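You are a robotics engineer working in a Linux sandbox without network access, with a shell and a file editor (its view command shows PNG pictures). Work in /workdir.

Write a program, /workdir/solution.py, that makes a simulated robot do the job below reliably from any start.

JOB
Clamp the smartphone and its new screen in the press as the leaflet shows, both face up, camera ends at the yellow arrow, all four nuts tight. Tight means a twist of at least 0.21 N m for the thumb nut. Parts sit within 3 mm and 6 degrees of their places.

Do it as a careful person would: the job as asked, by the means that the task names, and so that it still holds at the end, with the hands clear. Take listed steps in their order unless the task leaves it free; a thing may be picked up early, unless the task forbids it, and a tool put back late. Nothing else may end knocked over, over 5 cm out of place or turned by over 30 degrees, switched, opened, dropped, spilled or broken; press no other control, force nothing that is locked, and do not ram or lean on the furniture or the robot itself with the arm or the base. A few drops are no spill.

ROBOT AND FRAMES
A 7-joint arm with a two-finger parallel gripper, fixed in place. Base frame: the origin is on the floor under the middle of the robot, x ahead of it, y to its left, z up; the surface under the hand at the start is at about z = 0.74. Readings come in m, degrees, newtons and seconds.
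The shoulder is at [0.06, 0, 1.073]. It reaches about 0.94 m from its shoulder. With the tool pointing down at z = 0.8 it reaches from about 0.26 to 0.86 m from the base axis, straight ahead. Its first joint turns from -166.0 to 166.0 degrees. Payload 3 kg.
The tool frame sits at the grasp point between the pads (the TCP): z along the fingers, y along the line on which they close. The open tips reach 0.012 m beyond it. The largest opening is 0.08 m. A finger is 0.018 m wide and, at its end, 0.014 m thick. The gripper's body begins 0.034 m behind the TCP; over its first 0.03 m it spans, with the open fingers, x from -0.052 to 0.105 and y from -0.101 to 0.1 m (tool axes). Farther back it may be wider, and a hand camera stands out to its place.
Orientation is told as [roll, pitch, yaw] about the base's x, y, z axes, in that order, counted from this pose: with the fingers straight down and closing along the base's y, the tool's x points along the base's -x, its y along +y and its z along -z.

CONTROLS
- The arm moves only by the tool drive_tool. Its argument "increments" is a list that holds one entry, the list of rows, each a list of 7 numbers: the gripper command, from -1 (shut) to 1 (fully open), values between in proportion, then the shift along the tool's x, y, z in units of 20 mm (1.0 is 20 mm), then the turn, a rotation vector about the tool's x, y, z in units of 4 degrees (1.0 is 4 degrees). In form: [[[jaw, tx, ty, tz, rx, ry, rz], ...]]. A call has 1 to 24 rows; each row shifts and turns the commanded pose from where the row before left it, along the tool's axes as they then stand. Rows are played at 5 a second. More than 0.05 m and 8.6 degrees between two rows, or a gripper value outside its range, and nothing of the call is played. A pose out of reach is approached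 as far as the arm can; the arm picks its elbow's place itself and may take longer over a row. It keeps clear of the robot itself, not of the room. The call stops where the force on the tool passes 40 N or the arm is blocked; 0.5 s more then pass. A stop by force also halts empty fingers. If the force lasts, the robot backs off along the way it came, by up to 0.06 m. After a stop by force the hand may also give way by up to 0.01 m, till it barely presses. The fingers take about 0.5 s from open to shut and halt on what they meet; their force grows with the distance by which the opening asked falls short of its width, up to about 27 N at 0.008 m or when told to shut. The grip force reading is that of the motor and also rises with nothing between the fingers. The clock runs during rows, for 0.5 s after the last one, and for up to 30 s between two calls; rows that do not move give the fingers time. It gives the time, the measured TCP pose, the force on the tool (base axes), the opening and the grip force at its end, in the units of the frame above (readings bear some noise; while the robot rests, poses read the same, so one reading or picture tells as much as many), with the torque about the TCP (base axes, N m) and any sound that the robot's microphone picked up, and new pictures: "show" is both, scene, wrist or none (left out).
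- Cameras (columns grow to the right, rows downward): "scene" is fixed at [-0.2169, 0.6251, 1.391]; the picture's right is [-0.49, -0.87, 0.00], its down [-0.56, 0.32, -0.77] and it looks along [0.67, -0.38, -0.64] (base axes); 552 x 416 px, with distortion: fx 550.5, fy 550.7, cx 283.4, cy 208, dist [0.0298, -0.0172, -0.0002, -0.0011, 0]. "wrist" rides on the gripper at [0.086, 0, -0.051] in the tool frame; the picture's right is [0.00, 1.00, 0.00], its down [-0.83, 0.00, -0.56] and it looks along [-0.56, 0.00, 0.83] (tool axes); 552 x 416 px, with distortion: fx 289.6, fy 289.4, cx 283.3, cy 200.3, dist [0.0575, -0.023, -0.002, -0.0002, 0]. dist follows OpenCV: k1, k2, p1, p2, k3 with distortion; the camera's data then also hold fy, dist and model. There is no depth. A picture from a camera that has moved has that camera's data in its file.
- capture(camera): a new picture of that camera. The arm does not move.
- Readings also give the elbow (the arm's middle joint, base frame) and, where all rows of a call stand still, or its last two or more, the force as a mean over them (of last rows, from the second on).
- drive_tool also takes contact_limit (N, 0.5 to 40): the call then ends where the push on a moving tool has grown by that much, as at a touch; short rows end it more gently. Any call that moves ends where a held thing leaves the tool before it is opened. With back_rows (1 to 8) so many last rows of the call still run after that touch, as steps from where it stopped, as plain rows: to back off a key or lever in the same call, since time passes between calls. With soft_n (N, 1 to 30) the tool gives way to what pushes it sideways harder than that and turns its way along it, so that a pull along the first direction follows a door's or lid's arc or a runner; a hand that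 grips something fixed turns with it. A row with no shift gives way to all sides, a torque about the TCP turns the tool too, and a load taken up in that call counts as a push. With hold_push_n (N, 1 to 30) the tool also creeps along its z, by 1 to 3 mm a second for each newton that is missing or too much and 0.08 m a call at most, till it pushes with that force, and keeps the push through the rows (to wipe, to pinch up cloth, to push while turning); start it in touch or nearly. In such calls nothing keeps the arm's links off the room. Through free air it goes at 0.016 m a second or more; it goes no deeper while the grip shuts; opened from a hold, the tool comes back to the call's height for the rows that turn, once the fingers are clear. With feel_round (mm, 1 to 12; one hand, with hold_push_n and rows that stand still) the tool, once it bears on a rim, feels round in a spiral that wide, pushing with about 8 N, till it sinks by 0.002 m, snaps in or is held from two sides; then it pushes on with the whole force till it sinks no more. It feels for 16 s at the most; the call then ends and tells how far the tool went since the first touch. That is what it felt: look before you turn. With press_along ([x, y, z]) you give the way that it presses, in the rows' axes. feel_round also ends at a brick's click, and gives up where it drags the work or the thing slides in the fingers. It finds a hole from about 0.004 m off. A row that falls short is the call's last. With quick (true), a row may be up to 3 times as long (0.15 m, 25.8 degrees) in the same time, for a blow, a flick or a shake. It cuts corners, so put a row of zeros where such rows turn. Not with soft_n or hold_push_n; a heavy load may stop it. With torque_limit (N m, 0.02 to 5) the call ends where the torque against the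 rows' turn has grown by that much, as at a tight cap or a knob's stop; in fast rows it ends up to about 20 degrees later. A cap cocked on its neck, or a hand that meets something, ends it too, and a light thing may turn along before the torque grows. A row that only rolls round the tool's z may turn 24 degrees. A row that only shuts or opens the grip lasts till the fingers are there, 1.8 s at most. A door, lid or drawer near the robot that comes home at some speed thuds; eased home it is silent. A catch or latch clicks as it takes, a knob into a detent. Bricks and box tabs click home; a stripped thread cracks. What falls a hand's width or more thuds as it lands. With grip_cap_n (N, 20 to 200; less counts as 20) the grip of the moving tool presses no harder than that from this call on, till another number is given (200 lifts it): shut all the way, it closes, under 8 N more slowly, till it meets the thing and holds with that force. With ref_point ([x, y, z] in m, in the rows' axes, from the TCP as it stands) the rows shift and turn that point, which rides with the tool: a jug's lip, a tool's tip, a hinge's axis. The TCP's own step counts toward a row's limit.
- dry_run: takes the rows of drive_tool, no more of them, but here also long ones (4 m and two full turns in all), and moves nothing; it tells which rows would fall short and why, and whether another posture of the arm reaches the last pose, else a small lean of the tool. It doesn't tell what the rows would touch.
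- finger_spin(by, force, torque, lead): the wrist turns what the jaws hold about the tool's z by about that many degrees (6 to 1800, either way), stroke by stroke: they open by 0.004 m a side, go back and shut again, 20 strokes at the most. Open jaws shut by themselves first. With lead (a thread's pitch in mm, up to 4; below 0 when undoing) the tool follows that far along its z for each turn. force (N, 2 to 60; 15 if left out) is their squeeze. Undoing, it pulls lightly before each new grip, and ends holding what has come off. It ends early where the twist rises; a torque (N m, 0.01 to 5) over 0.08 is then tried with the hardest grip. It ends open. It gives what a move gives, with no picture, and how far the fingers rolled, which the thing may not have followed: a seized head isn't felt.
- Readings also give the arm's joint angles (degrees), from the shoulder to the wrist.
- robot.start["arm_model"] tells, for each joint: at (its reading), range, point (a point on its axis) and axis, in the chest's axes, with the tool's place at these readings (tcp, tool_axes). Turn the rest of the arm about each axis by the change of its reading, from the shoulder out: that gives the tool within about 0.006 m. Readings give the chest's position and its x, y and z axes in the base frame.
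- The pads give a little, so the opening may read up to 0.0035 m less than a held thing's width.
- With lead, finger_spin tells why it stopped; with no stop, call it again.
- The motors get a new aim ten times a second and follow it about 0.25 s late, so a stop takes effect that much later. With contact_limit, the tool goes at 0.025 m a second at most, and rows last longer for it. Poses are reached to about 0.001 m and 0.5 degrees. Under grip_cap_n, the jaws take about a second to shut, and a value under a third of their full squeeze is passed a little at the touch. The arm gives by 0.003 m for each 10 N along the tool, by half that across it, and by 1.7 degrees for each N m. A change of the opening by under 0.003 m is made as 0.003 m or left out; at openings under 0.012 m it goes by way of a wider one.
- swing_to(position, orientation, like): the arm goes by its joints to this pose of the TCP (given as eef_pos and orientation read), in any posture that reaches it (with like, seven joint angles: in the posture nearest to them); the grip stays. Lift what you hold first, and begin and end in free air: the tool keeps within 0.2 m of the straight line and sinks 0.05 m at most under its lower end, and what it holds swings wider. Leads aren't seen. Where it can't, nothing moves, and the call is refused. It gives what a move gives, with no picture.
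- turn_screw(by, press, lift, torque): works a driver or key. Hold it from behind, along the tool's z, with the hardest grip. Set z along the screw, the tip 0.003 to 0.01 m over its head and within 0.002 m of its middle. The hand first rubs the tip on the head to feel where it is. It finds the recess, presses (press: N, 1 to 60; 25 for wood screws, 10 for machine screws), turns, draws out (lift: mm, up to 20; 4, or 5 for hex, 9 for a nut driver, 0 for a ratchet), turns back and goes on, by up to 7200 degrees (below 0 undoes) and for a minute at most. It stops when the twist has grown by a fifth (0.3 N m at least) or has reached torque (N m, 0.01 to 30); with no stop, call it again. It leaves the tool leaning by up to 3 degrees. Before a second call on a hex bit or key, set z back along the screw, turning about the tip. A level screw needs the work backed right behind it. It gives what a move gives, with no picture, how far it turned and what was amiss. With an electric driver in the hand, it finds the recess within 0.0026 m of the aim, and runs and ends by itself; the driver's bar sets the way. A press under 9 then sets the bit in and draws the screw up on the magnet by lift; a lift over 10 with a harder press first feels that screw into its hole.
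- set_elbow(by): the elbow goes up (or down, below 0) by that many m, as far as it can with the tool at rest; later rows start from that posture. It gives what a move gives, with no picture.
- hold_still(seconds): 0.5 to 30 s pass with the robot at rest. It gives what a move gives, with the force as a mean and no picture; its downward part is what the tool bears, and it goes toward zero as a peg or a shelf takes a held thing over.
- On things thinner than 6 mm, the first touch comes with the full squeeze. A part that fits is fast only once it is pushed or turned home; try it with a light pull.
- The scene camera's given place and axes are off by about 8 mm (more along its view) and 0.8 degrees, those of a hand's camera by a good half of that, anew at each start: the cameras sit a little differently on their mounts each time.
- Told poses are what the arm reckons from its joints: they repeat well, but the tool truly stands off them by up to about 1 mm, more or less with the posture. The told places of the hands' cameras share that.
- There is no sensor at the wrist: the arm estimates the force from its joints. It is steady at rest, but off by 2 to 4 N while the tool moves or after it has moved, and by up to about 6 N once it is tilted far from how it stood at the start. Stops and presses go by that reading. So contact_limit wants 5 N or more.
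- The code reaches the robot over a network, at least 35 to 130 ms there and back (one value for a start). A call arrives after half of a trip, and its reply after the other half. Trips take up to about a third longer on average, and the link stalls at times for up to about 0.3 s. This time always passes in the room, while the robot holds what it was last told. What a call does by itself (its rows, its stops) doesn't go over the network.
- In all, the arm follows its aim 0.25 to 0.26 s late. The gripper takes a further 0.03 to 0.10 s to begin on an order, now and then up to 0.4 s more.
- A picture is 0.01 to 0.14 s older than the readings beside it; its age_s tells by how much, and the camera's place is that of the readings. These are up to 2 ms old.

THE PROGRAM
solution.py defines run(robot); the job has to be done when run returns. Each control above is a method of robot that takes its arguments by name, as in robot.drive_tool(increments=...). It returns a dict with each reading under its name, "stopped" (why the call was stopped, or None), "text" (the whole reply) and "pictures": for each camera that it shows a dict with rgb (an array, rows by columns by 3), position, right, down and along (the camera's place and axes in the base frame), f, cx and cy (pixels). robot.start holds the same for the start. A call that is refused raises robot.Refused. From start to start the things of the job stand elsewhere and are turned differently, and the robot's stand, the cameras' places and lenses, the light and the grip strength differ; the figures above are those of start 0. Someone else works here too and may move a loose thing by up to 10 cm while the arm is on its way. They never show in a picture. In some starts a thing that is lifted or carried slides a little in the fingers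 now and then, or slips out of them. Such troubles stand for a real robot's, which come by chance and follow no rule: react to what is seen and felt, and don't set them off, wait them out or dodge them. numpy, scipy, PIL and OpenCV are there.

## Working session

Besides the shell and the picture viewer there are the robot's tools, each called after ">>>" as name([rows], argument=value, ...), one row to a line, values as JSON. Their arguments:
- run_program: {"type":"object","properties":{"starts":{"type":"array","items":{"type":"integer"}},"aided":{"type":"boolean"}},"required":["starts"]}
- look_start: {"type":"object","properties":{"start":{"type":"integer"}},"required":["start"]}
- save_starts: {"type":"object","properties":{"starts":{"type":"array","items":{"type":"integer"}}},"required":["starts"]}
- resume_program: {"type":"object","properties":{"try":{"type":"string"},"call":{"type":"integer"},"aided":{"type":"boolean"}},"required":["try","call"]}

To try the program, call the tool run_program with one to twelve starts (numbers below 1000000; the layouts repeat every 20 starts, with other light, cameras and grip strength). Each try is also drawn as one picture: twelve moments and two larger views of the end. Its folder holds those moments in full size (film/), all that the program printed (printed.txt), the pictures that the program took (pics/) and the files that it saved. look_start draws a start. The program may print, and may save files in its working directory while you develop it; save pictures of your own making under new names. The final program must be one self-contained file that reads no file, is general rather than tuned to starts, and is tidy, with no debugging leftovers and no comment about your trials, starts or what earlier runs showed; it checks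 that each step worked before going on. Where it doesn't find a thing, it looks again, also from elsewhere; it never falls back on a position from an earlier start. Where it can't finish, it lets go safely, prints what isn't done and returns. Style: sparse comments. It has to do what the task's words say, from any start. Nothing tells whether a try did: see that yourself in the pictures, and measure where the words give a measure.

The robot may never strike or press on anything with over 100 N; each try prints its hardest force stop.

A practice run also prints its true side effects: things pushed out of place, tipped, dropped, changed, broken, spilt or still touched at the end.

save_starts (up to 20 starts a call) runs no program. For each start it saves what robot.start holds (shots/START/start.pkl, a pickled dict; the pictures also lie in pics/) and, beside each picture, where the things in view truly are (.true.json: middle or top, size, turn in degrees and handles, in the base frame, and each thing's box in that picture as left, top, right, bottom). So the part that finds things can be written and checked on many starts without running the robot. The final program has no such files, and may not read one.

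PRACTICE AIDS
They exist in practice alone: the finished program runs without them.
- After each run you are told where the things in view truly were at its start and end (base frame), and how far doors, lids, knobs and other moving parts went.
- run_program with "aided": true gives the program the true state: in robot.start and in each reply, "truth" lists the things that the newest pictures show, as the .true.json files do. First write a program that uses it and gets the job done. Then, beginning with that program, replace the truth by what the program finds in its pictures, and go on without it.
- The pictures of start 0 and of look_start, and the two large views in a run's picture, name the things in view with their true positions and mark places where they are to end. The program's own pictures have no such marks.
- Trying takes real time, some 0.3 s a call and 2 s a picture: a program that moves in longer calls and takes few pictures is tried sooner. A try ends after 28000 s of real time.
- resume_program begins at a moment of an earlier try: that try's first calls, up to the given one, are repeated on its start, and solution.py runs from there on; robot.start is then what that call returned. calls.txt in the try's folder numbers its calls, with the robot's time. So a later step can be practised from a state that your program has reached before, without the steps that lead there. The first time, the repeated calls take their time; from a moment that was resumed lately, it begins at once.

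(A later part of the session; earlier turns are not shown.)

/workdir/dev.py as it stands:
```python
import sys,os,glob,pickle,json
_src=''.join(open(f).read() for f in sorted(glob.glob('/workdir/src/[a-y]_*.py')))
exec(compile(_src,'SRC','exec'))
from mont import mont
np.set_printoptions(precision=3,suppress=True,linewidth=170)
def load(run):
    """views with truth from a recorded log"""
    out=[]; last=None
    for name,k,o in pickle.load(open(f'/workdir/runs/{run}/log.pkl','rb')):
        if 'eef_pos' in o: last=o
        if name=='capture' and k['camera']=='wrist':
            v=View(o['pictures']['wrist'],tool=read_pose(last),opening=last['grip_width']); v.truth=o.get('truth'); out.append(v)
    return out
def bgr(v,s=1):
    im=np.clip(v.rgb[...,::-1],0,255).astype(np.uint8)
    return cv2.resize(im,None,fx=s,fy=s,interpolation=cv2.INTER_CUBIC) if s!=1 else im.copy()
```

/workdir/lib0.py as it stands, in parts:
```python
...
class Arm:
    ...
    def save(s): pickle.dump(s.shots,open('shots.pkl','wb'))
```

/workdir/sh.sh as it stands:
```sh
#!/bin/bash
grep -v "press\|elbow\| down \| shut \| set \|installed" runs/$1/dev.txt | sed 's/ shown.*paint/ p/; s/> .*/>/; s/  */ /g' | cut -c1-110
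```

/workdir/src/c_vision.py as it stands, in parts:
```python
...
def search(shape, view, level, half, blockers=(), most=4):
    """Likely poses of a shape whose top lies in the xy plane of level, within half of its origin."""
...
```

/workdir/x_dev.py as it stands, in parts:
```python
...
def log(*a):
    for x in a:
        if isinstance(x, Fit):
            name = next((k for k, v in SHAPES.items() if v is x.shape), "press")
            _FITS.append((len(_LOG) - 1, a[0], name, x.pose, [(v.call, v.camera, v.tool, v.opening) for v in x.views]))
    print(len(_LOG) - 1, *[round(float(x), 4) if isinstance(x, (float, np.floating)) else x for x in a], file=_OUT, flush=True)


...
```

>>> run_program(starts=[122,123,125,126])

```text
start 122: the program ran to its end; ended at 1483 s after 678 calls; force stops 1, the hardest at 50 N; side effects: none; picture: runs/039_start122/film.png
truly, at the start (base frame, m): end fence middle [0.095, 0.623, 0.75], turned -60.0 degrees; end fence middle [0.345, 0.349, 0.75], turned 75.0 degrees; red silicone pad middle [0.341, 0.649, 0.753], turned -46.0 degrees; open smartphone middle [0.277, 0.587, 0.754], turned -46.0 degrees; new screen middle [0.213, 0.525, 0.752], turned -46.0 degrees; green foam pad middle [0.664, 0.265, 0.753], turned -46.0 degrees; pressure block middle [0.6, 0.204, 0.755], turned -46.0 degrees; clamp bar middle [0.305, 0.269, 0.745], turned 67.0 degrees; clamp bar middle [0.562, 0.426, 0.745], turned -141.0 degrees; washer middle [0.111, 0.513, 0.752], turned -46.0 degrees; washer middle [0.14, 0.482, 0.752], turned -46.0 degrees; washer middle [0.169, 0.452, 0.752], turned -46.0 degrees; washer middle [0.198, 0.422, 0.752], turned -46.0 degrees; thumb nut middle [0.476, 0.267, 0.747], turned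 -31.0 degrees; thumb nut middle [0.479, 0.128, 0.751], turned -68.0 degrees; thumb nut middle [0.395, 0.226, 0.747], turned 148.0 degrees
truly, at the end (base frame, m): end fence middle [0.493, 0.379, 0.766], turned -45.0 degrees; end fence middle [0.399, 0.473, 0.766], turned 135.0 degrees; open smartphone middle [0.447, 0.425, 0.763], turned -45.0 degrees; new screen middle [0.447, 0.426, 0.768], turned -45.0 degrees; green foam pad middle [0.447, 0.426, 0.771], turned -45.0 degrees; pressure block middle [0.447, 0.426, 0.777], turned -45.0 degrees; clamp bar middle [0.421, 0.453, 0.786], turned -45.0 degrees; clamp bar middle [0.473, 0.398, 0.786], turned 135.0 degrees; thumb nut middle [0.509, 0.434, 0.8], turned -89.0 degrees; thumb nut middle [0.438, 0.364, 0.8], turned -106.0 degrees; thumb nut middle [0.384, 0.417, 0.8], turned 108.0 degrees; thumb nut middle [0.455, 0.488, 0.8], turned -50.0 degrees; parts mat middle [0.573, 0.178, 0.745], turned -46.0 degrees; leaflet middle [0.679, 0.56, 0.873], turned -43.0 degrees; parts mat middle [0.25, 0.561, 0.745], turned -46.0 degrees
Done: the press is assembled, and the nuts take [0.5  0.45 0.42 0.48] N m.
troubles: [['208', 'no bar was found']]
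calls 679 real 2286 robot 1482.7

start 123: the program ran to its end; ended at 1978 s after 968 calls; force stops 0; side effects: none; picture: runs/039_start123/film.png
truly, at the start (base frame, m): end fence middle [0.176, 0.376, 0.75], turned -22.0 degrees; end fence middle [0.339, 0.227, 0.75], turned -38.0 degrees; red silicone pad middle [0.252, 0.64, 0.753], turned -46.0 degrees; open smartphone middle [0.187, 0.579, 0.754], turned -46.0 degrees; new screen middle [0.122, 0.518, 0.752], turned -46.0 degrees; green foam pad middle [0.589, 0.306, 0.753], turned -45.0 degrees; pressure block middle [0.526, 0.243, 0.755], turned -45.0 degrees; clamp bar middle [0.262, 0.399, 0.745], turned -144.0 degrees; clamp bar middle [0.246, 0.285, 0.745], turned 99.0 degrees; washer middle [0.02, 0.507, 0.752], turned -46.0 degrees; washer middle [0.049, 0.477, 0.752], turned -46.0 degrees; washer middle [0.078, 0.446, 0.752], turned -46.0 degrees; washer middle [0.106, 0.416, 0.752], turned -46.0 degrees; thumb nut middle [0.469, 0.202, 0.751], turned 82.0 degrees; thumb nut middle [0.531, 0.148, 0.751], turned -148.0 degrees; thumb nut middle [0.407, 0.187, 0.751], turned 70.0 degrees
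truly, at the end (base frame, m): end fence middle [0.329, 0.473, 0.766], turned 135.0 degrees; end fence middle [0.423, 0.379, 0.766], turned -45.0 degrees; red silicone pad middle [0.376, 0.426, 0.757], turned -46.0 degrees; open smartphone middle [0.376, 0.427, 0.762], turned -45.0 degrees; new screen middle [0.375, 0.427, 0.767], turned -45.0 degrees; green foam pad middle [0.376, 0.426, 0.77], turned 135.0 degrees; pressure block middle [0.376, 0.427, 0.776], turned -45.0 degrees; clamp bar middle [0.404, 0.399, 0.785], turned 135.0 degrees; clamp bar middle [0.349, 0.452, 0.785], turned 135.0 degrees; thumb nut middle [0.314, 0.417, 0.799], turned 112.0 degrees; thumb nut middle [0.438, 0.434, 0.799], turned -117.0 degrees; thumb nut middle [0.385, 0.488, 0.799], turned 100.0 degrees; thumb nut middle [0.368, 0.363, 0.799], turned 104.0 degrees; parts mat middle [0.5, 0.217, 0.745], turned -45.0 degrees; leaflet middle [0.569, 0.556, 0.873], turned -46.0 degrees; parts mat middle [0.16, 0.554, 0.745], turned -46.0 degrees
Done: the press is assembled, and the nuts take [0.55 0.45 0.48 0.56] N m.
troubles: [['421', 'the arm stopped on its way (out of reach)']]
calls 969 real 3875 robot 1977.9

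start 125: the program ran to its end; ended at 1482 s after 679 calls; force stops 1, the hardest at 110 N; side effects: none; picture: runs/039_start125/film.png
truly, at the start (base frame, m): end fence middle [0.253, 0.386, 0.75], turned 135.0 degrees; end fence middle [0.375, 0.207, 0.75], turned 146.0 degrees; red silicone pad middle [0.322, 0.615, 0.753], turned -45.0 degrees; open smartphone middle [0.259, 0.552, 0.754], turned -45.0 degrees; new screen middle [0.197, 0.489, 0.752], turned -45.0 degrees; green foam pad middle [0.66, 0.306, 0.753], turned -45.0 degrees; pressure block middle [0.597, 0.243, 0.755], turned -45.0 degrees; clamp bar middle [0.293, 0.296, 0.745], turned 45.0 degrees; clamp bar middle [0.362, 0.338, 0.745], turned 15.0 degrees; washer middle [0.094, 0.476, 0.752], turned -45.0 degrees; washer middle [0.124, 0.446, 0.752], turned -45.0 degrees; washer middle [0.153, 0.416, 0.752], turned -45.0 degrees; washer middle [0.183, 0.386, 0.752], turned -45.0 degrees; thumb nut middle [0.554, 0.153, 0.751], turned 71.0 degrees; thumb nut middle [0.576, 0.091, 0.747], turned 88.0 degrees; thumb nut middle [0.445, 0.116, 0.751], turned -13.0 degrees
truly, at the end (base frame, m): end fence middle [0.4, 0.473, 0.766], turned 135.0 degrees; end fence middle [0.494, 0.379, 0.766], turned -45.0 degrees; open smartphone middle [0.446, 0.426, 0.762], turned -45.0 degrees; new screen middle [0.448, 0.426, 0.766], turned -45.0 degrees; green foam pad middle [0.447, 0.427, 0.769], turned -45.0 degrees; pressure block middle [0.446, 0.426, 0.775], turned -45.0 degrees; clamp bar middle [0.419, 0.453, 0.784], turned -45.0 degrees; clamp bar middle [0.473, 0.399, 0.784], turned -45.0 degrees; thumb nut middle [0.385, 0.417, 0.798], turned 6.0 degrees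; thumb nut middle [0.438, 0.363, 0.798], turned 113.0 degrees; thumb nut middle [0.509, 0.434, 0.798], turned -65.0 degrees; thumb nut middle [0.455, 0.488, 0.798], turned 115.0 degrees; parts mat middle [0.571, 0.217, 0.745], turned -45.0 degrees; leaflet middle [0.712, 0.526, 0.873], turned -43.0 degrees; parts mat middle [0.233, 0.526, 0.745], turned -45.0 degrees
Done: the press is assembled, and the nuts take [0.26 0.26 0.25 0.3 ] N m.
troubles: []
calls 680 real 2542 robot 1481.5

start 126: the program ran to its end; ended at 1548 s after 661 calls; force stops 0; side effects: none; picture: runs/039_start126/film.png
truly, at the start (base frame, m): end fence middle [0.167, 0.616, 0.75], turned -64.0 degrees; end fence middle [0.493, 0.277, 0.75], turned -34.0 degrees; red silicone pad middle [0.442, 0.673, 0.753], turned -46.0 degrees; open smartphone middle [0.378, 0.611, 0.754], turned -46.0 degrees; new screen middle [0.314, 0.55, 0.752], turned -46.0 degrees; green foam pad middle [0.771, 0.333, 0.753], turned -44.0 degrees; pressure block middle [0.709, 0.269, 0.755], turned -44.0 degrees; clamp bar middle [0.363, 0.332, 0.745], turned 51.0 degrees; clamp bar middle [0.439, 0.392, 0.745], turned -138.0 degrees; washer middle [0.211, 0.538, 0.752], turned -46.0 degrees; washer middle [0.24, 0.508, 0.752], turned -46.0 degrees; washer middle [0.269, 0.478, 0.752], turned -46.0 degrees; washer middle [0.298, 0.448, 0.752], turned -46.0 degrees; thumb nut middle [0.611, 0.268, 0.751], turned -130.0 degrees; thumb nut middle [0.717, 0.171, 0.751], turned -111.0 degrees; thumb nut middle [0.542, 0.189, 0.751], turned 106.0 degrees
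truly, at the end (base frame, m): end fence middle [0.505, 0.508, 0.766], turned 135.0 degrees; end fence middle [0.6, 0.415, 0.766], turned -45.0 degrees; red silicone pad middle [0.552, 0.462, 0.757], turned -45.0 degrees; open smartphone middle [0.553, 0.461, 0.762], turned -45.0 degrees; new screen middle [0.552, 0.461, 0.766], turned -44.0 degrees; green foam pad middle [0.553, 0.461, 0.769], turned -44.0 degrees; pressure block middle [0.553, 0.461, 0.775], turned -44.0 degrees; clamp bar middle [0.526, 0.487, 0.784], turned -45.0 degrees; clamp bar middle [0.58, 0.435, 0.784], turned 135.0 degrees; thumb nut middle [0.491, 0.453, 0.798], turned -150.0 degrees; thumb nut middle [0.561, 0.523, 0.798], turned -157.0 degrees; thumb nut middle [0.544, 0.399, 0.798], turned -55.0 degrees; thumb nut middle [0.615, 0.47, 0.798], turned 162.0 degrees; parts mat middle [0.683, 0.243, 0.745], turned -44.0 degrees; leaflet middle [0.757, 0.623, 0.873], turned -55.0 degrees; parts mat middle [0.351, 0.586, 0.745], turned -46.0 degrees
Done: the press is assembled, and the nuts take [0.37 0.37 0.29 0.29] N m.
troubles: [['47', "the fence isn't where it was"]]
calls 662 real 2523 robot 1547.8
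```

```bash
cd /workdir && cat t23.py t24.py; python3 t23.py 039_start125 039_start122 039_start123 2>&1 | cut -c1-600
```

```text
import pickle,sys
for r in sys.argv[1:]:
    L,F=pickle.load(open(f'/workdir/runs/{r}/log.pkl','rb'))
    print(r,[(i,o['stopped'][11:62]) for i,(n,k,o) in enumerate(L) if o.get('stopped') and ('passed' in o['stopped'] or 'blocked' in o['stopped'])][:14])
from dev import *
run,a,b=sys.argv[1],int(sys.argv[2]),int(sys.argv[3]); kind=sys.argv[4] if len(sys.argv)>4 else 'washer'
L,F=pickle.load(open(f'runs/{run}/log.pkl','rb')); P=[f[3] for f in F if f[2]=="press"][-1]
for i in range(a,b+1):
    n,k,o=L[i]
    if 'eef_pos' not in o: continue
    T=read_pose(o); tip=apply(T,[0,0,TIPS])
    ts=[t for t in o.get('truth',[]) if kind in t['name']]; t=min(ts,key=lambda t:norm(t['centre']-tip)) if ts else None
    rows=k.get('increments',[[]])[0]
    print(i,len(rows),{a:b for a,b in k.items() if a!='increments'},'jaw %.1f'%((rows[0][0]+1)*40) if rows else '','tip',(apply(inv(P),tip)*1e3).round(1),'tilt %.0f'%tilt_of(T),'open %.1f'%(o['grip_width']*1e3),np.round(o['wrist_force']),(o['stopped'] or '')[15:70],t and ((apply(inv(P),t['centre'])*1e3).round(),t['tilt']))
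039_start125 [(2, 'row 19: the force on the tool passed its limit at 1')]
039_start122 [(98, 'row 1: the force on the tool passed its limit at 50')]
039_start123 []
```

```bash
cd /workdir && ./sh.sh 039_start122 | grep -v "^[0-9]* \(cal\|look\|held\)" | head -120
```

```text
13 tint [0.973, 1.0, 1.04]
23 found fence <[346.6 353.7 740.5] yaw -105.1 tilt 0.5 sup 0.92 p 1.00>
23 found fence <[ 98. 617.9 741. ] yaw 120.2 tilt 0.4 sup 0.89 p 1.00>
23 found red pad <[341. 647.4 751.4] yaw -45.9 tilt 0.4 sup 0.97 p 1.00>
23 found red pad <[330.7 659.2 749.6] yaw 133.9 tilt 1.0 sup 0.66 p 0.80>
23 found phone <[277.1 585.6 751.2] yaw -45.9 tilt 0.7 sup 0.94 p 1.00>
23 found screen <[213.2 523.5 751. ] yaw -45.9 tilt 0.3 sup 0.89 p 1.00>
23 found green pad <[664.1 264.5 750.9] yaw -46.5 tilt 1.0 sup 0.98 p 1.00>
23 found green pad <[653.4 275.9 750.6] yaw 133.1 tilt 2.5 sup 0.65 p 0.80>
23 found block <[599.5 202.8 752.2] yaw -46.3 tilt 0.3 sup 0.99 p 1.00>
23 found block <[589. 213.8 752.6] yaw -46.3 tilt 1.0 sup 0.66 p 0.80>
23 found bar <[305.5 268.9 741.1] yaw 67.4 tilt 1.1 sup 0.93 p 1.00>
23 found washer <[198.3 421.2 751.7] yaw -45.1 tilt 0.8 sup 1.00 p 1.00>
23 found washer <[169. 451.4 751.7] yaw -45.1 tilt 0.3 sup 0.99 p 1.00>
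23 found washer <[139.7 481.6 751.4] yaw -45.1 tilt 0.1 sup 0.98 p 1.00>
23 found washer <[111.1 511.9 751.9] yaw -45.1 tilt 1.1 sup 0.96 p 1.00>
23 found nut <[475.9 265.6 740.6] yaw -45.1 tilt 0.2 sup 0.97 p 1.00>
23 found nut <[480.6 124.7 742. ] yaw -45.1 tilt 1.2 sup 0.97 p 1.00>
23 found nut <[509.3 68.1 742.7] yaw -45.1 tilt 1.8 sup 0.96 p 1.00>
23 found nut <[395.4 224.6 740.1] yaw -45.1 tilt 0.4 sup 0.93 p 1.00>
27 == fence [ 2. 31. 15. 0. 0. -12. 17. -72. 0. 0.]
40 seated <[395.6 476.6 756.9] yaw -45.0 tilt 0.7 sup 0.95 p 1.00>
45 == fence [ 2.2 31. 15. 5. 0. 7. 17. 72. 0. 0. ]
58 seated <[496.6 374.6 756.9] yaw 134.7 tilt 0.8 sup 0.96 p 1.00>
63 == red pad [ 2.8 71. 5. 0. 30. 0. 11. -74. -171. -16. ]
87 found red pad <[273. 357.6 737.7] yaw -0.3 tilt 0.9 sup 1.00 p 1.00>
87 found phone <[277.1 585.7 751.9] yaw -45.8 tilt 1.0 sup 0.94 p 1.00>
87 found screen <[213.4 524.2 750.9] yaw -45.9 tilt 0.4 sup 0.88 p 1.00>
87 found green pad <[664.4 264.6 750.4] yaw -46.6 tilt 1.5 sup 0.98 p 1.00>
87 found green pad <[653.5 276.1 749.8] yaw 133.7 tilt 0.8 sup 0.66 p 0.80>
87 found block <[599.8 202.9 751.8] yaw -46.4 tilt 0.2 sup 0.99 p 1.00>
87 found block <[589.3 214. 752.3] yaw -46.4 tilt 0.7 sup 0.66 p 0.80>
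87 found bar <[305.1 268.3 740. ] yaw 67.4 tilt 0.5 sup 0.92 p 1.00>
87 found washer <[198.4 421. 751.4] yaw -45.1 tilt 0.8 sup 0.99 p 1.00>
87 found washer <[169.1 451.4 751.7] yaw -45.1 tilt 0.3 sup 0.98 p 1.00>
87 found washer <[140.1 482. 751.6] yaw -45.1 tilt 0.7 sup 0.97 p 1.00>
87 found washer <[110.8 512.1 751.5] yaw -45.1 tilt 1.4 sup 0.97 p 1.00>
87 found washer <[300.4 184.4 751.8] yaw -43.8 tilt 42.9 sup 0.69 p 1.00>
87 found nut <[476.1 265.5 740.4] yaw -45.1 tilt 0.0 sup 0.98 p 1.00>
87 found nut <[509.5 68.2 742.4] yaw -45.1 tilt 1.5 sup 0.96 p 1.00>
87 found nut <[480.8 124.5 741.7] yaw -45.1 tilt 1.1 sup 0.95 p 1.00>
87 found nut <[395.5 224.3 740. ] yaw -45.1 tilt 0.2 sup 0.94 p 1.00>
92 == red pad [ 1.3 71. 3.4 0. 0. 0. 12.6 -0. 0. 0. ]
111 seated <[445. 426.9 755.4] yaw -45.1 tilt 1.2 sup 0.91 p 1.00>
115 == phone [ 0.1 71. 7. 0. 0. 0. 12. -0. 0. 4. ]
131 seated <[445.9 424.4 760.1] yaw -45.2 tilt 0.4 sup 0.90 p 1.00>
135 == screen [ 0.1 71. 4. 0. 0. 0. 10. -0. 0. 11. ]
148 seated <[446. 425.1 767.6] yaw -45.1 tilt 0.2 sup 0.89 p 1.00>
152 == green pad [ 0.1 71. 5. 0. 0. 0. 11. -0. 0. 13. ]
166 seated <[446. 425.2 769.1] yaw -45.0 tilt 0.5 sup 0.97 p 1.00>
170 == block [ 0.1 71. 8. 0. 0. 0. 12. -0. 0. 17. ]
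186 seated <[445.9 425.3 773.6] yaw -45.1 tilt 0.2 sup 0.96 p 1.00>
190 == bar [ 1.8 34. 8.5 0. 0. 0. 13.5 -38. 0. 25. ]
208 seated <[419.7 452.6 781.3] yaw -45.3 tilt 0.6 sup 0.75 p 1.00>
208 TROUBLE no bar was found
220 found bar <[556.8 424.2 749.7] yaw 40.0 tilt 3.8 sup 0.88 p 1.00>
220 found washer <[198.1 421.3 751.9] yaw -45.1 tilt 0.8 sup 0.99 p 1.00>
220 found washer <[168.8 451.4 751.6] yaw -45.1 tilt 0.5 sup 0.98 p 1.00>
220 found washer <[139.6 481.7 751.9] yaw -45.1 tilt 0.3 sup 0.98 p 1.00>
220 found washer <[110.5 511.9 751.8] yaw -45.1 tilt 0.4 sup 0.97 p 1.00>
220 found washer <[301.9 184.9 752. ] yaw -44.4 tilt 36.3 sup 0.73 p 1.00>
220 found nut <[476.1 265.3 740.4] yaw -45.1 tilt 0.2 sup 0.99 p 1.00>
220 found nut <[480.6 124.5 741.8] yaw -45.1 tilt 0.9 sup 0.97 p 1.00>
220 found nut <[395.4 224.5 740.2] yaw -45.1 tilt 0.3 sup 0.95 p 1.00>
220 found nut <[509.5 68.4 742.5] yaw -45.1 tilt 1.2 sup 0.95 p 1.00>
224 == bar [ 4.5 34. 8.5 0. 0. -48. 13.5 38. 0. 25. ]
241 seated <[473.2 397.7 781.2] yaw -45.2 tilt 0.1 sup 0.82 p 1.00>
245 == washer [ 0. 30. 5. 0. 0. 0. 9. -38. -50. 35.]
261 seated <[384.2 416.5 791.2] yaw -45.1 tilt 0.0 sup 0.88 p 1.00>
265 == washer [ 0. 30. 5. 0. 0. 0. 9. 38. 50. 35.]
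281 seated <[508.7 434.9 791. ] yaw -45.1 tilt 0.4 sup 0.88 p 1.00>
285 == washer [ 0. 30. 5. 0. 0. 0. 9. -38. 50. 35.]
300 seated <[454.4 487.7 791.2] yaw -45.1 tilt 0.2 sup 0.83 p 1.00>
304 == washer [ 0. 30. 5. 0. 0. 0. 9. 38. -50. 35.]
318 seated <[437.7 364.2 791.4] yaw -45.1 tilt 0.1 sup 0.87 p 1.00>
322 == nut [ 0.1 40. 11.5 0. 0. 0. 14.5 -38. -50. 37. ]
338 seated <[384.3 417.1 799.3] yaw -45.1 tilt 0.7 sup 0.95 p 1.00>
344 spin 1561.4412 900.0 None
345 spin 661.4412 661.0 None
349 == nut [ 0.1 40. 11.5 0. 0. 0. 14.5 38. 50. 37. ]
369 seated <[508.6 434.5 798.4] yaw -45.1 tilt 0.5 sup 0.93 p 1.00>
373 spin 1506.9976 900.0 None
374 spin 606.9976 607.0 None
378 == nut [ 0.1 40. 11.5 0. 0. 0. 14.5 -38. 50. 37. ]
395 seated <[455. 488.1 798.9] yaw -45.1 tilt 0.5 sup 0.91 p 1.00>
401 spin 1433.3727 900.0 None
402 spin 533.3727 533.0 None
406 == nut [ 0. 40. 11.5 0. 0. 0. 14.5 38. -50. 37. ]
424 seated <[437.7 363.5 799.4] yaw -45.1 tilt 0.7 sup 0.95 p 1.00>
430 spin 1587.6306 900.0 None
431 spin 687.6306 688.0 None
436 spin 260 260.0 None
443 spin 260 260.0 None
449 spin 260 260.0 None
454 spin 260 240.0 it turns too hard, or the strokes slip, at about 0.44 N m
459 spin 260 56.0 it turns too hard, or the strokes slip, at about 0.45 N m
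464 spin 260 39.0 it turns too hard, or the strokes slip, at about 0.39 N m
468 spin 260 260.0 None
475 spin 260 77.0 it turns too hard, or the strokes slip, at about 0.50 N m
577 pull 0.117 [26.3 30.51 28.87 33.73] [45.3 46.8 35.8 45.3]
676 pull 0.0975 [32.75 28.46 30.82 29.32] [54.25 42.75 48.75 49.75]
```

```bash
cd /workdir && python3 - <<'E'
import pickle,numpy as np
np.set_printoptions(precision=3,suppress=True,linewidth=170)
L,F=pickle.load(open('runs/039_start125/log.pkl','rb'))
for i in range(0,6):
    n,k,o=L[i]
    print(i,n,{a:b for a,b in k.items() if a!='increments'})
    if 'increments' in k: print(np.array(k['increments'][0])[[0,1,2,-2,-1]], len(k['increments'][0]))
    print(o.get('text','')[:900])
E
head -12 runs/039_start125/dev.txt; ls runs/039_start125/pics | head; python3 t24.py 039_start122 92 104 pad; grep -n "" runs/039_start122/dev.txt | sed -n '/ == screen/,/== green/p'
```

```text
0 start {}
time: 0.0
eef_pos: [0.0743, 0.4595, 1.1023]
orientation: [0.0, 0.0, 0.0]
wrist_force: [0.0, 0.0, 0.0]
torque: [0.0, 0.0, 0.0]
grip_width: 0.08
grasp_force: 0.0
joint angles: [65.5, -17.7, 21.0, 131.8, 6.9, 65.0, 82.6]
elbow: [0.0239, -0.0079, 1.3969]
chest position: [-0.0001, -0.0001, 1.0733]
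chest axes: [[1.0, 0.0, 0.0], [0.0, 1.0, 0.0], [0.0, 0.0, 1.0]]
1 capture {'camera': 'wrist'}
taken
2 drive_tool {}
[[ 1.    -0.869 -0.414 -0.096  0.001  0.182 -0.13 ]
 [ 1.    -1.583 -0.774 -0.196  0.006  0.334 -0.238]
 [ 1.    -1.565 -0.8   -0.233  0.011  0.334 -0.238]
 [ 1.    -1.16  -1.165 -0.664  0.092  0.334 -0.219]
 [ 1.    -0.563 -0.594 -0.341  0.048  0.167 -0.109]] 19
time: 4.4
eef_pos: [0.6123, 0.203, 1.1639]
orientation: [-0.1, 22.2, 16.2]
wrist_force: [-0.3, -1.4, 1.0]
torque: [0.22, -0.05, -0.05]
grip_width: 0.08
grasp_force: 0.1
joint angles: [36.1, 23.6, -22.2, 71.6, 8.2, 108.6, -1.2]
elbow: [0.237, 0.0909, 1.3318]
joints allow a turn about the tool's z of: [130.0, -210.0]
chest position: [-0.0001, -0.0001, 1.0733]
chest axes: [[1.0, -0.0001, 0.0001], [0.0001, 1.0, 0.0], [-0.0001, 0.0, 1.0]]
stops so far: 1, the hardest at 110 N
stopped in row 19: the force on the tool passed its limit at 110 N (the readings are from after the stop); the commanded pose is now the measured one
3 capture {'camera': 'wrist'}
taken
4 drive_tool {}
[[ 1.     0.036  0.784  0.492  0.157  0.1   -0.384]
 [ 1.     0.022  1.512  0.926  0.307  0.192 -0.731]
 [ 1.    -0.067  1.53   0.893  0.317  0.192 -0.727]
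 [ 1.    -0.598  1.541  0.642  0.375  0.193 -0.698]
 [ 1.    -0.341  0.763  0.297  0.191  0.097 -0.347]] 10
time: 7.3
eef_pos: [0.4617, 0.4434, 1.0118]
orientation: [0.3, 29.4, 45.0]
wrist_force: [0.2, -0.9, 2.4]
torque: [0.23, -0.23, -0.11]
grip_width: 0.08
grasp_force: 0.0
joint angles: [52.7, 31.7, -7.1, 80.0, 4.4, 98.0, 0.2]
elbow: [0.2111, 0.181, 1.299]
joints allow a turn about the tool's z of: [130.0, -220.0]
chest position: [-0.0001, -0.0001, 1.0733]
chest axes: [[1.0, 0.0001, 0.0], [-0.0001, 1.0, 0.0], [0.0, 0.0, 1.0]]
stops so far: 1, the hardest at 110 N
5 capture {'camera': 'wrist'}
taken
5 cal <[446.8 426.8 758.2] yaw -45.0 tilt 0.4 sup 0.91 shown 0.98 paint 1.00>
7 cal <[447.4 426.5 759.1] yaw -44.9 tilt 0.2 sup 0.91 shown 0.91 paint 1.00>
9 cal <[444.7 425.  759.6] yaw -45.0 tilt 0.2 sup 0.89 shown 0.98 paint 1.00>
11 cal <[447.  425.1 756.5] yaw -45.1 tilt 0.2 sup 0.87 shown 0.86 paint 1.00>
13 cal <[446.6 425.5 756. ] yaw -45.0 tilt 0.4 sup 0.89 shown 0.96 paint 1.00>
13 tint [0.957, 1.0, 1.011]
23 found fence <[370.3 209.7 739.8] yaw -34.2 tilt 0.5 sup 0.91 shown 1.00 paint 1.00>
23 found fence <[249.2 389.3 739.7] yaw -45.1 tilt 1.2 sup 0.90 shown 1.00 paint 1.00>
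23 found red pad <[323.2 614.3 750.4] yaw -45.2 tilt 1.4 sup 0.99 shown 0.92 paint 1.00>
23 found red pad <[311.5 625.8 750.7] yaw -45.2 tilt 1.3 sup 0.67 shown 1.00 paint 0.80>
23 found phone <[259.7 551.5 751.6] yaw -44.9 tilt 0.2 sup 0.95 shown 1.00 paint 1.00>
23 found screen <[196.7 488.5 751.3] yaw -45.0 tilt 0.2 sup 0.88 shown 1.00 paint 1.00>
000_scene.json
000_scene.png
000_wrist.json
000_wrist.png
001_wrist.json
001_wrist.png
003_wrist.json
003_wrist.png
006_wrist.json
006_wrist.png
93 1 {} jaw 71.0 tip [ -74.5 -171.9    4.6] tilt 0 open 70.9 [ 2. -0. -1.]  None
94 1 {} jaw 71.0 tip [ -74.3 -170.9    4.5] tilt 0 open 70.9 [ 0. -1. -1.]  None
95 4 {'contact_limit': 7} jaw 71.0 tip [ -74.5 -171.1  -15.9] tilt 0 open 70.9 [ 1. -0.  1.] 4: the force on the tool changed by as much as was aske None
96 1 {'contact_limit': 7} jaw 71.0 tip [ -74.2 -171.1  -16. ] tilt 0 open 70.9 [2. 0. 0.] 1: the force on the tool changed by as much as was aske None
97 1 {} jaw 71.0 tip [ -74.3 -171.   -16. ] tilt 0 open 70.9 [1. 0. 3.]  None
98 4 {'soft_n': 12} jaw 54.5 tip [ -74.5 -171.1  -16. ] tilt 0 open 58.1 [ 2.  0. -1.] 1: the force on the tool passed its limit at 50 N (the  None
100 24 {} jaw 54.5 tip [ 0.5  2.1 47.7] tilt 0 open 58.1 [-2.  0. -3.]  None
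101 1 {} jaw 54.5 tip [ 0.4  3.  34.3] tilt 1 open 58.1 [-1.  0. -2.]  None
103 1 {} jaw 54.5 tip [-0.3  0.4 23.6] tilt 0 open 58.1 [ 0. -1. -2.]  None
104 1 {} jaw 54.5 tip [-0.1  0.4 23.3] tilt 0 open 58.1 [ 0. -1. -2.]  None
94:135 == screen [ 0.1 71.   4.   0.   0.   0.  10.  -0.   0.  11. ]
95:137 down None [ 0.02 -0.17 -1.03 -1.25 -1.21  0.12]
96:138 shut 0.0578 40.9 [ 0.12 -0.27 -1.03 -1.25 -1.21  0.12]
97:139 held <[212.6 523.5 751.9] yaw -45.9 tilt 0.1 sup 0.88 shown 0.93 paint 1.00> 0.0578 [-0.03  0.37 -0.09 -1.98  0.21  0.22]
98:141 held <[447.3 425.3 790.1] yaw -45.0 tilt 0.1 sup 0.85 shown 0.93 paint 1.00> 0.0578 [-0.25 -0.11 -0.06 -0.38 -0.87  1.27]
99:141 press <[446.  425.6 756.3] yaw -45.0 tilt 0.1 sup 0.63 shown 0.22 paint 0.00> [-0.35  0.47  0.19 -1.35 -0.26  1.18]
100:145 set 0.0041 [ 0.1   0.03  4.07  0.14 -0.07  0.59] False
101:148 seated <[446.  425.1 767.6] yaw -45.1 tilt 0.2 sup 0.89 shown 1.00 paint 1.00> [-0.33 -0.05  0.52 -2.18  1.86  0.55]
102:150 look <[663.1 264.8 750.6] yaw -46.3 tilt 0.2 sup 0.97 shown 1.00 paint 1.00>
103:152 look <[663.2 265.1 750.8] yaw -46.3 tilt 0.2 sup 0.87 shown 1.00 paint 1.00>
104:152 == green pad [ 0.1 71.   5.   0.   0.   0.  11.  -0.   0.  13. ]
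```

```bash
cd /workdir && cat mont.py; python3 - <<'E'
from PIL import Image
fs=['000_scene','000_wrist','003_wrist','006_wrist']
import os
print(sorted(os.listdir('runs/039_start125/pics'))[:14])
im=Image.new('RGB',(1104,832))
for i,f in enumerate(fs):
    im.paste(Image.open(f'runs/039_start125/pics/{f}.png'),((i%2)*552,(i//2)*416))
im.save('v/a.png')
E
cat runs/039_start125/pics/000_scene.json; ls runs/039_start125/film; ls shots | head -50
```

```text
import sys, cv2, numpy as np
def mont(files, out, cols, scale=1.0, label=True):
    ims=[]
    for f in files:
        im=cv2.imread(f) if isinstance(f,str) else f
        if scale!=1: im=cv2.resize(im,None,fx=scale,fy=scale,interpolation=cv2.INTER_CUBIC if scale>1 else cv2.INTER_AREA)
        if label and isinstance(f,str): cv2.putText(im,f[-34:],(3,12),0,0.4,(0,255,255),1)
        ims.append(im)
    h=max(i.shape[0] for i in ims); w=max(i.shape[1] for i in ims)
    ims=[cv2.copyMakeBorder(i,0,h-i.shape[0],0,w-i.shape[1],cv2.BORDER_CONSTANT) for i in ims]
    while len(ims)%cols: ims.append(np.zeros_like(ims[0]))
    cv2.imwrite(out,np.vstack([np.hstack(ims[i:i+cols]) for i in range(0,len(ims),cols)]))
if __name__=='__main__':
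    mont(sys.argv[4:],sys.argv[1],int(sys.argv[2]),float(sys.argv[3]))
['000_scene.json', '000_scene.png', '000_wrist.json', '000_wrist.png', '001_wrist.json', '001_wrist.png', '003_wrist.json', '003_wrist.png', '006_wrist.json', '006_wrist.png', '008_wrist.json', '008_wrist.png', '011_wrist.json', '011_wrist.png']
{"position": [-0.4443, 0.6044, 1.12], "right": [-0.3447, -0.9387, 0.0], "down": [-0.2733, 0.1004, -0.9567], "along": [0.898, -0.3298, -0.2911], "f": 532.4, "cx": 283.4, "cy": 208.0, "fy": 532.6, "dist": [0.0298, -0.0172, -0.0002, -0.0011, 0], "model": "radial", "age_s": 0.041}00_0s.png
01_55s.png
02_94s.png
03_136s.png
04_192s.png
05_268s.png
06_418s.png
07_686s.png
08_937s.png
09_1103s.png
10_1309s.png
11_1482s.png
0
1
10
11
12
13
14
15
16
17
18
19
2
3
4
5
6
7
8
9
```

View /workdir/v/a.png

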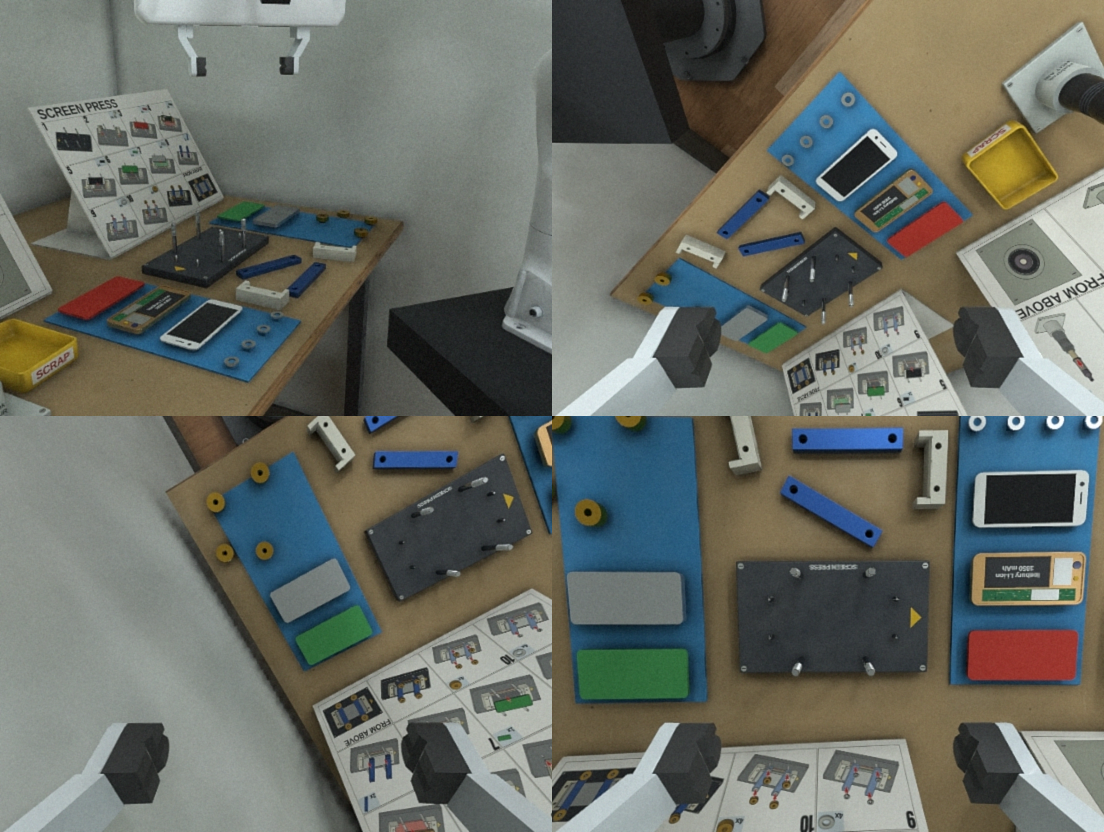

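```bash
cd /workdir && python3 - <<'E'
import pickle,glob,re,os
for r in sorted(glob.glob('runs/*/log.pkl')):
    if r<'runs/015': continue
    try: L,F=pickle.load(open(r,'rb'))
    except Exception as e: continue
    out=[]
    for i,(n,k,o) in enumerate(L):
        s=o.get('stopped') or ''
        if 'passed' in s or 'blocked' in s:
            m=re.search(r'at (\d+) N',s)
            out.append((i,m and int(m.group(1)),[a for a in k if a!='increments'],len(k['increments'][0]) if 'increments' in k else n))
    if out: print(r[5:-8],out[:8])
E
python3 - <<'E'
import json,glob,numpy as np
for s in range(20):
    j=json.load(open(glob.glob(f'/workdir/shots/{s}/pics/*scene.json')[0]))
    p,a=np.array(j['position']),np.array(j['along'])
    t=json.load(open(glob.glob(f'/workdir/shots/{s}/pics/*scene.true.json')[0]))
    print(s,p,(p+a*(0.756-p[2])/a[2]).round(2))
E
ls shots/0 shots/0/pics; cat dev.py | head -40
```

```text
016_start43 [(29, 40, [], 24), (426, None, [], 1), (429, None, ['contact_limit'], 4), (430, None, ['contact_limit'], 1)]
017_start43 [(0, 40, [], 'start')]
021_start54 [(143, 67, [], 4)]
022_start69 [(31, 45, [], 15)]
031_start70 [(1298, 156, [], 7)]
031_start72 [(561, 111, ['soft_n'], 4)]
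031_start84 [(1008, None, [], 7), (1025, None, [], 1), (1026, None, ['contact_limit'], 4), (1041, None, [], 13), (1054, None, [], 13), (1143, None, [], 15), (1156, None, [], 15), (1157, None, [], 16)]
034_start90 [(952, None, [], 13), (1266, None, [], 13)]
034_start97 [(1591, 40, ['soft_n'], 4)]
037_start90 [(97, None, [], 23)]
039_start122 [(98, 50, ['soft_n'], 4)]
039_start125 [(2, 110, [], 19)]
0 [-0.2169  0.6251  1.391 ] [0.44 0.25 0.76]
1 [-0.2429  0.4153  1.5381] [0.42 0.36 0.76]
2 [0.1764 0.1109 1.7875] [0.36 0.45 0.76]
3 [-0.4348  0.4512  1.4345] [0.28 0.37 0.76]
4 [-0.3343  0.6441  1.3779] [0.53 0.42 0.76]
5 [-0.345   0.3802  1.4551] [0.46 0.33 0.76]
6 [-0.2105  0.8149  1.4448] [0.46 0.37 0.76]
7 [-0.2743  0.6118  1.4759] [0.42 0.29 0.76]
8 [0.3866 0.123  1.8057] [0.41 0.34 0.76]
9 [0.305  0.4713 1.4808] [ 0.63 -0.16  0.76]
10 [-0.1328  0.5164  1.5754] [0.45 0.32 0.76]
11 [-0.3679  0.3774  1.3957] [0.53 0.34 0.76]
12 [0.2389 0.1122 1.7965] [0.45 0.33 0.76]
13 [0.375  0.0948 1.8233] [0.45 0.33 0.76]
14 [-0.3107  0.7159  1.3742] [0.41 0.33 0.76]
15 [-0.3341  0.5213  1.3644] [0.51 0.27 0.76]
16 [-0.3305  0.5624  1.4404] [0.52 0.36 0.76]
17 [-0.2197  0.5316  1.4857] [0.53 0.3  0.76]
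18 [-0.0591  0.5182  1.5177] [0.58 0.29 0.76]
19 [-0.4012  0.5156  1.38  ] [0.54 0.46 0.76]
shots/0:
pics
start.pkl

shots/0/pics:
000_scene.json
000_scene.png
000_scene.true.json
000_wrist.json
000_wrist.png
000_wrist.true.json
import sys,os,glob,pickle,json
_src=''.join(open(f).read() for f in sorted(glob.glob('/workdir/src/[a-y]_*.py')))
exec(compile(_src,'SRC','exec'))
from mont import mont
np.set_printoptions(precision=3,suppress=True,linewidth=170)
def load(run):
    """views with truth from a recorded log"""
    out=[]; last=None
    for name,k,o in pickle.load(open(f'/workdir/runs/{run}/log.pkl','rb')):
        if 'eef_pos' in o: last=o
        if name=='capture' and k['camera']=='wrist':
            v=View(o['pictures']['wrist'],tool=read_pose(last),opening=last['grip_width']); v.truth=o.get('truth'); out.append(v)
    return out
def bgr(v,s=1):
    im=np.clip(v.rgb[...,::-1],0,255).astype(np.uint8)
    return cv2.resize(im,None,fx=s,fy=s,interpolation=cv2.INTER_CUBIC) if s!=1 else im.copy()
```

>>> save_starts(starts=[500,501,502,503,504,505,506,507,508,509,510,511,512,513,514,515,516,517,518,519])

```text
shots/500: start.pkl, pics/000_scene.true.json, pics/000_wrist.true.json
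shots/501: start.pkl, pics/000_scene.true.json, pics/000_wrist.true.json
shots/502: start.pkl, pics/000_scene.true.json, pics/000_wrist.true.json
shots/503: start.pkl, pics/000_scene.true.json, pics/000_wrist.true.json
shots/504: start.pkl, pics/000_scene.true.json, pics/000_wrist.true.json
shots/505: start.pkl, pics/000_scene.true.json, pics/000_wrist.true.json
shots/506: start.pkl, pics/000_scene.true.json, pics/000_wrist.true.json
shots/507: start.pkl, pics/000_scene.true.json, pics/000_wrist.true.json
shots/508: start.pkl, pics/000_scene.true.json, pics/000_wrist.true.json
shots/509: start.pkl, pics/000_scene.true.json, pics/000_wrist.true.json
shots/510: start.pkl, pics/000_scene.true.json, pics/000_wrist.true.json
shots/511: start.pkl, pics/000_scene.true.json, pics/000_wrist.true.json
shots/512: start.pkl, pics/000_scene.true.json, pics/000_wrist.true.json
shots/513: start.pkl, pics/000_scene.true.json, pics/000_wrist.true.json
shots/514: start.pkl, pics/000_scene.true.json, pics/000_wrist.true.json
shots/515: start.pkl, pics/000_scene.true.json, pics/000_wrist.true.json
shots/516: start.pkl, pics/000_scene.true.json, pics/000_wrist.true.json
shots/517: start.pkl, pics/000_scene.true.json, pics/000_wrist.true.json
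shots/518: start.pkl, pics/000_scene.true.json, pics/000_wrist.true.json
shots/519: start.pkl, pics/000_scene.true.json, pics/000_wrist.true.json
```

>>> save_starts(starts=[520,521,522,523,524,525,526,527,528,529,530,531,532,533,534,535,536,537,538,539])

```text
shots/520: start.pkl, pics/000_scene.true.json, pics/000_wrist.true.json
shots/521: start.pkl, pics/000_scene.true.json, pics/000_wrist.true.json
shots/522: start.pkl, pics/000_scene.true.json, pics/000_wrist.true.json
shots/523: start.pkl, pics/000_scene.true.json, pics/000_wrist.true.json
shots/524: start.pkl, pics/000_scene.true.json, pics/000_wrist.true.json
shots/525: start.pkl, pics/000_scene.true.json, pics/000_wrist.true.json
shots/526: start.pkl, pics/000_scene.true.json, pics/000_wrist.true.json
shots/527: start.pkl, pics/000_scene.true.json, pics/000_wrist.true.json
shots/528: start.pkl, pics/000_scene.true.json, pics/000_wrist.true.json
shots/529: start.pkl, pics/000_scene.true.json, pics/000_wrist.true.json
shots/530: start.pkl, pics/000_scene.true.json, pics/000_wrist.true.json
shots/531: start.pkl, pics/000_scene.true.json, pics/000_wrist.true.json
shots/532: start.pkl, pics/000_scene.true.json, pics/000_wrist.true.json
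shots/533: start.pkl, pics/000_scene.true.json, pics/000_wrist.true.json
shots/534: start.pkl, pics/000_scene.true.json, pics/000_wrist.true.json
shots/535: start.pkl, pics/000_scene.true.json, pics/000_wrist.true.json
shots/536: start.pkl, pics/000_scene.true.json, pics/000_wrist.true.json
shots/537: start.pkl, pics/000_scene.true.json, pics/000_wrist.true.json
shots/538: start.pkl, pics/000_scene.true.json, pics/000_wrist.true.json
shots/539: start.pkl, pics/000_scene.true.json, pics/000_wrist.true.json
```

>>> save_starts(starts=[540,541,542,543,544,545,546,547,548,549,550,551,552,553,554,555,556,557,558,559])

```text
shots/540: start.pkl, pics/000_scene.true.json, pics/000_wrist.true.json
shots/541: start.pkl, pics/000_scene.true.json, pics/000_wrist.true.json
shots/542: start.pkl, pics/000_scene.true.json, pics/000_wrist.true.json
shots/543: start.pkl, pics/000_scene.true.json, pics/000_wrist.true.json
shots/544: start.pkl, pics/000_scene.true.json, pics/000_wrist.true.json
shots/545: start.pkl, pics/000_scene.true.json, pics/000_wrist.true.json
shots/546: start.pkl, pics/000_scene.true.json, pics/000_wrist.true.json
shots/547: start.pkl, pics/000_scene.true.json, pics/000_wrist.true.json
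shots/548: start.pkl, pics/000_scene.true.json, pics/000_wrist.true.json
shots/549: start.pkl, pics/000_scene.true.json, pics/000_wrist.true.json
shots/550: start.pkl, pics/000_scene.true.json, pics/000_wrist.true.json
shots/551: start.pkl, pics/000_scene.true.json, pics/000_wrist.true.json
shots/552: start.pkl, pics/000_scene.true.json, pics/000_wrist.true.json
shots/553: start.pkl, pics/000_scene.true.json, pics/000_wrist.true.json
shots/554: start.pkl, pics/000_scene.true.json, pics/000_wrist.true.json
shots/555: start.pkl, pics/000_scene.true.json, pics/000_wrist.true.json
shots/556: start.pkl, pics/000_scene.true.json, pics/000_wrist.true.json
shots/557: start.pkl, pics/000_scene.true.json, pics/000_wrist.true.json
shots/558: start.pkl, pics/000_scene.true.json, pics/000_wrist.true.json
shots/559: start.pkl, pics/000_scene.true.json, pics/000_wrist.true.json
```

>>> save_starts(starts=[560,561,562,563,564,565,566,567,568,569,570,571,572,573,574,575,576,577,578,579])

```text
shots/560: start.pkl, pics/000_scene.true.json, pics/000_wrist.true.json
shots/561: start.pkl, pics/000_scene.true.json, pics/000_wrist.true.json
shots/562: start.pkl, pics/000_scene.true.json, pics/000_wrist.true.json
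shots/563: start.pkl, pics/000_scene.true.json, pics/000_wrist.true.json
shots/564: start.pkl, pics/000_scene.true.json, pics/000_wrist.true.json
shots/565: start.pkl, pics/000_scene.true.json, pics/000_wrist.true.json
shots/566: start.pkl, pics/000_scene.true.json, pics/000_wrist.true.json
shots/567: start.pkl, pics/000_scene.true.json, pics/000_wrist.true.json
shots/568: start.pkl, pics/000_scene.true.json, pics/000_wrist.true.json
shots/569: start.pkl, pics/000_scene.true.json, pics/000_wrist.true.json
shots/570: start.pkl, pics/000_scene.true.json, pics/000_wrist.true.json
shots/571: start.pkl, pics/000_scene.true.json, pics/000_wrist.true.json
shots/572: start.pkl, pics/000_scene.true.json, pics/000_wrist.true.json
shots/573: start.pkl, pics/000_scene.true.json, pics/000_wrist.true.json
shots/574: start.pkl, pics/000_scene.true.json, pics/000_wrist.true.json
shots/575: start.pkl, pics/000_scene.true.json, pics/000_wrist.true.json
shots/576: start.pkl, pics/000_scene.true.json, pics/000_wrist.true.json
shots/577: start.pkl, pics/000_scene.true.json, pics/000_wrist.true.json
shots/578: start.pkl, pics/000_scene.true.json, pics/000_wrist.true.json
shots/579: start.pkl, pics/000_scene.true.json, pics/000_wrist.true.json
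```

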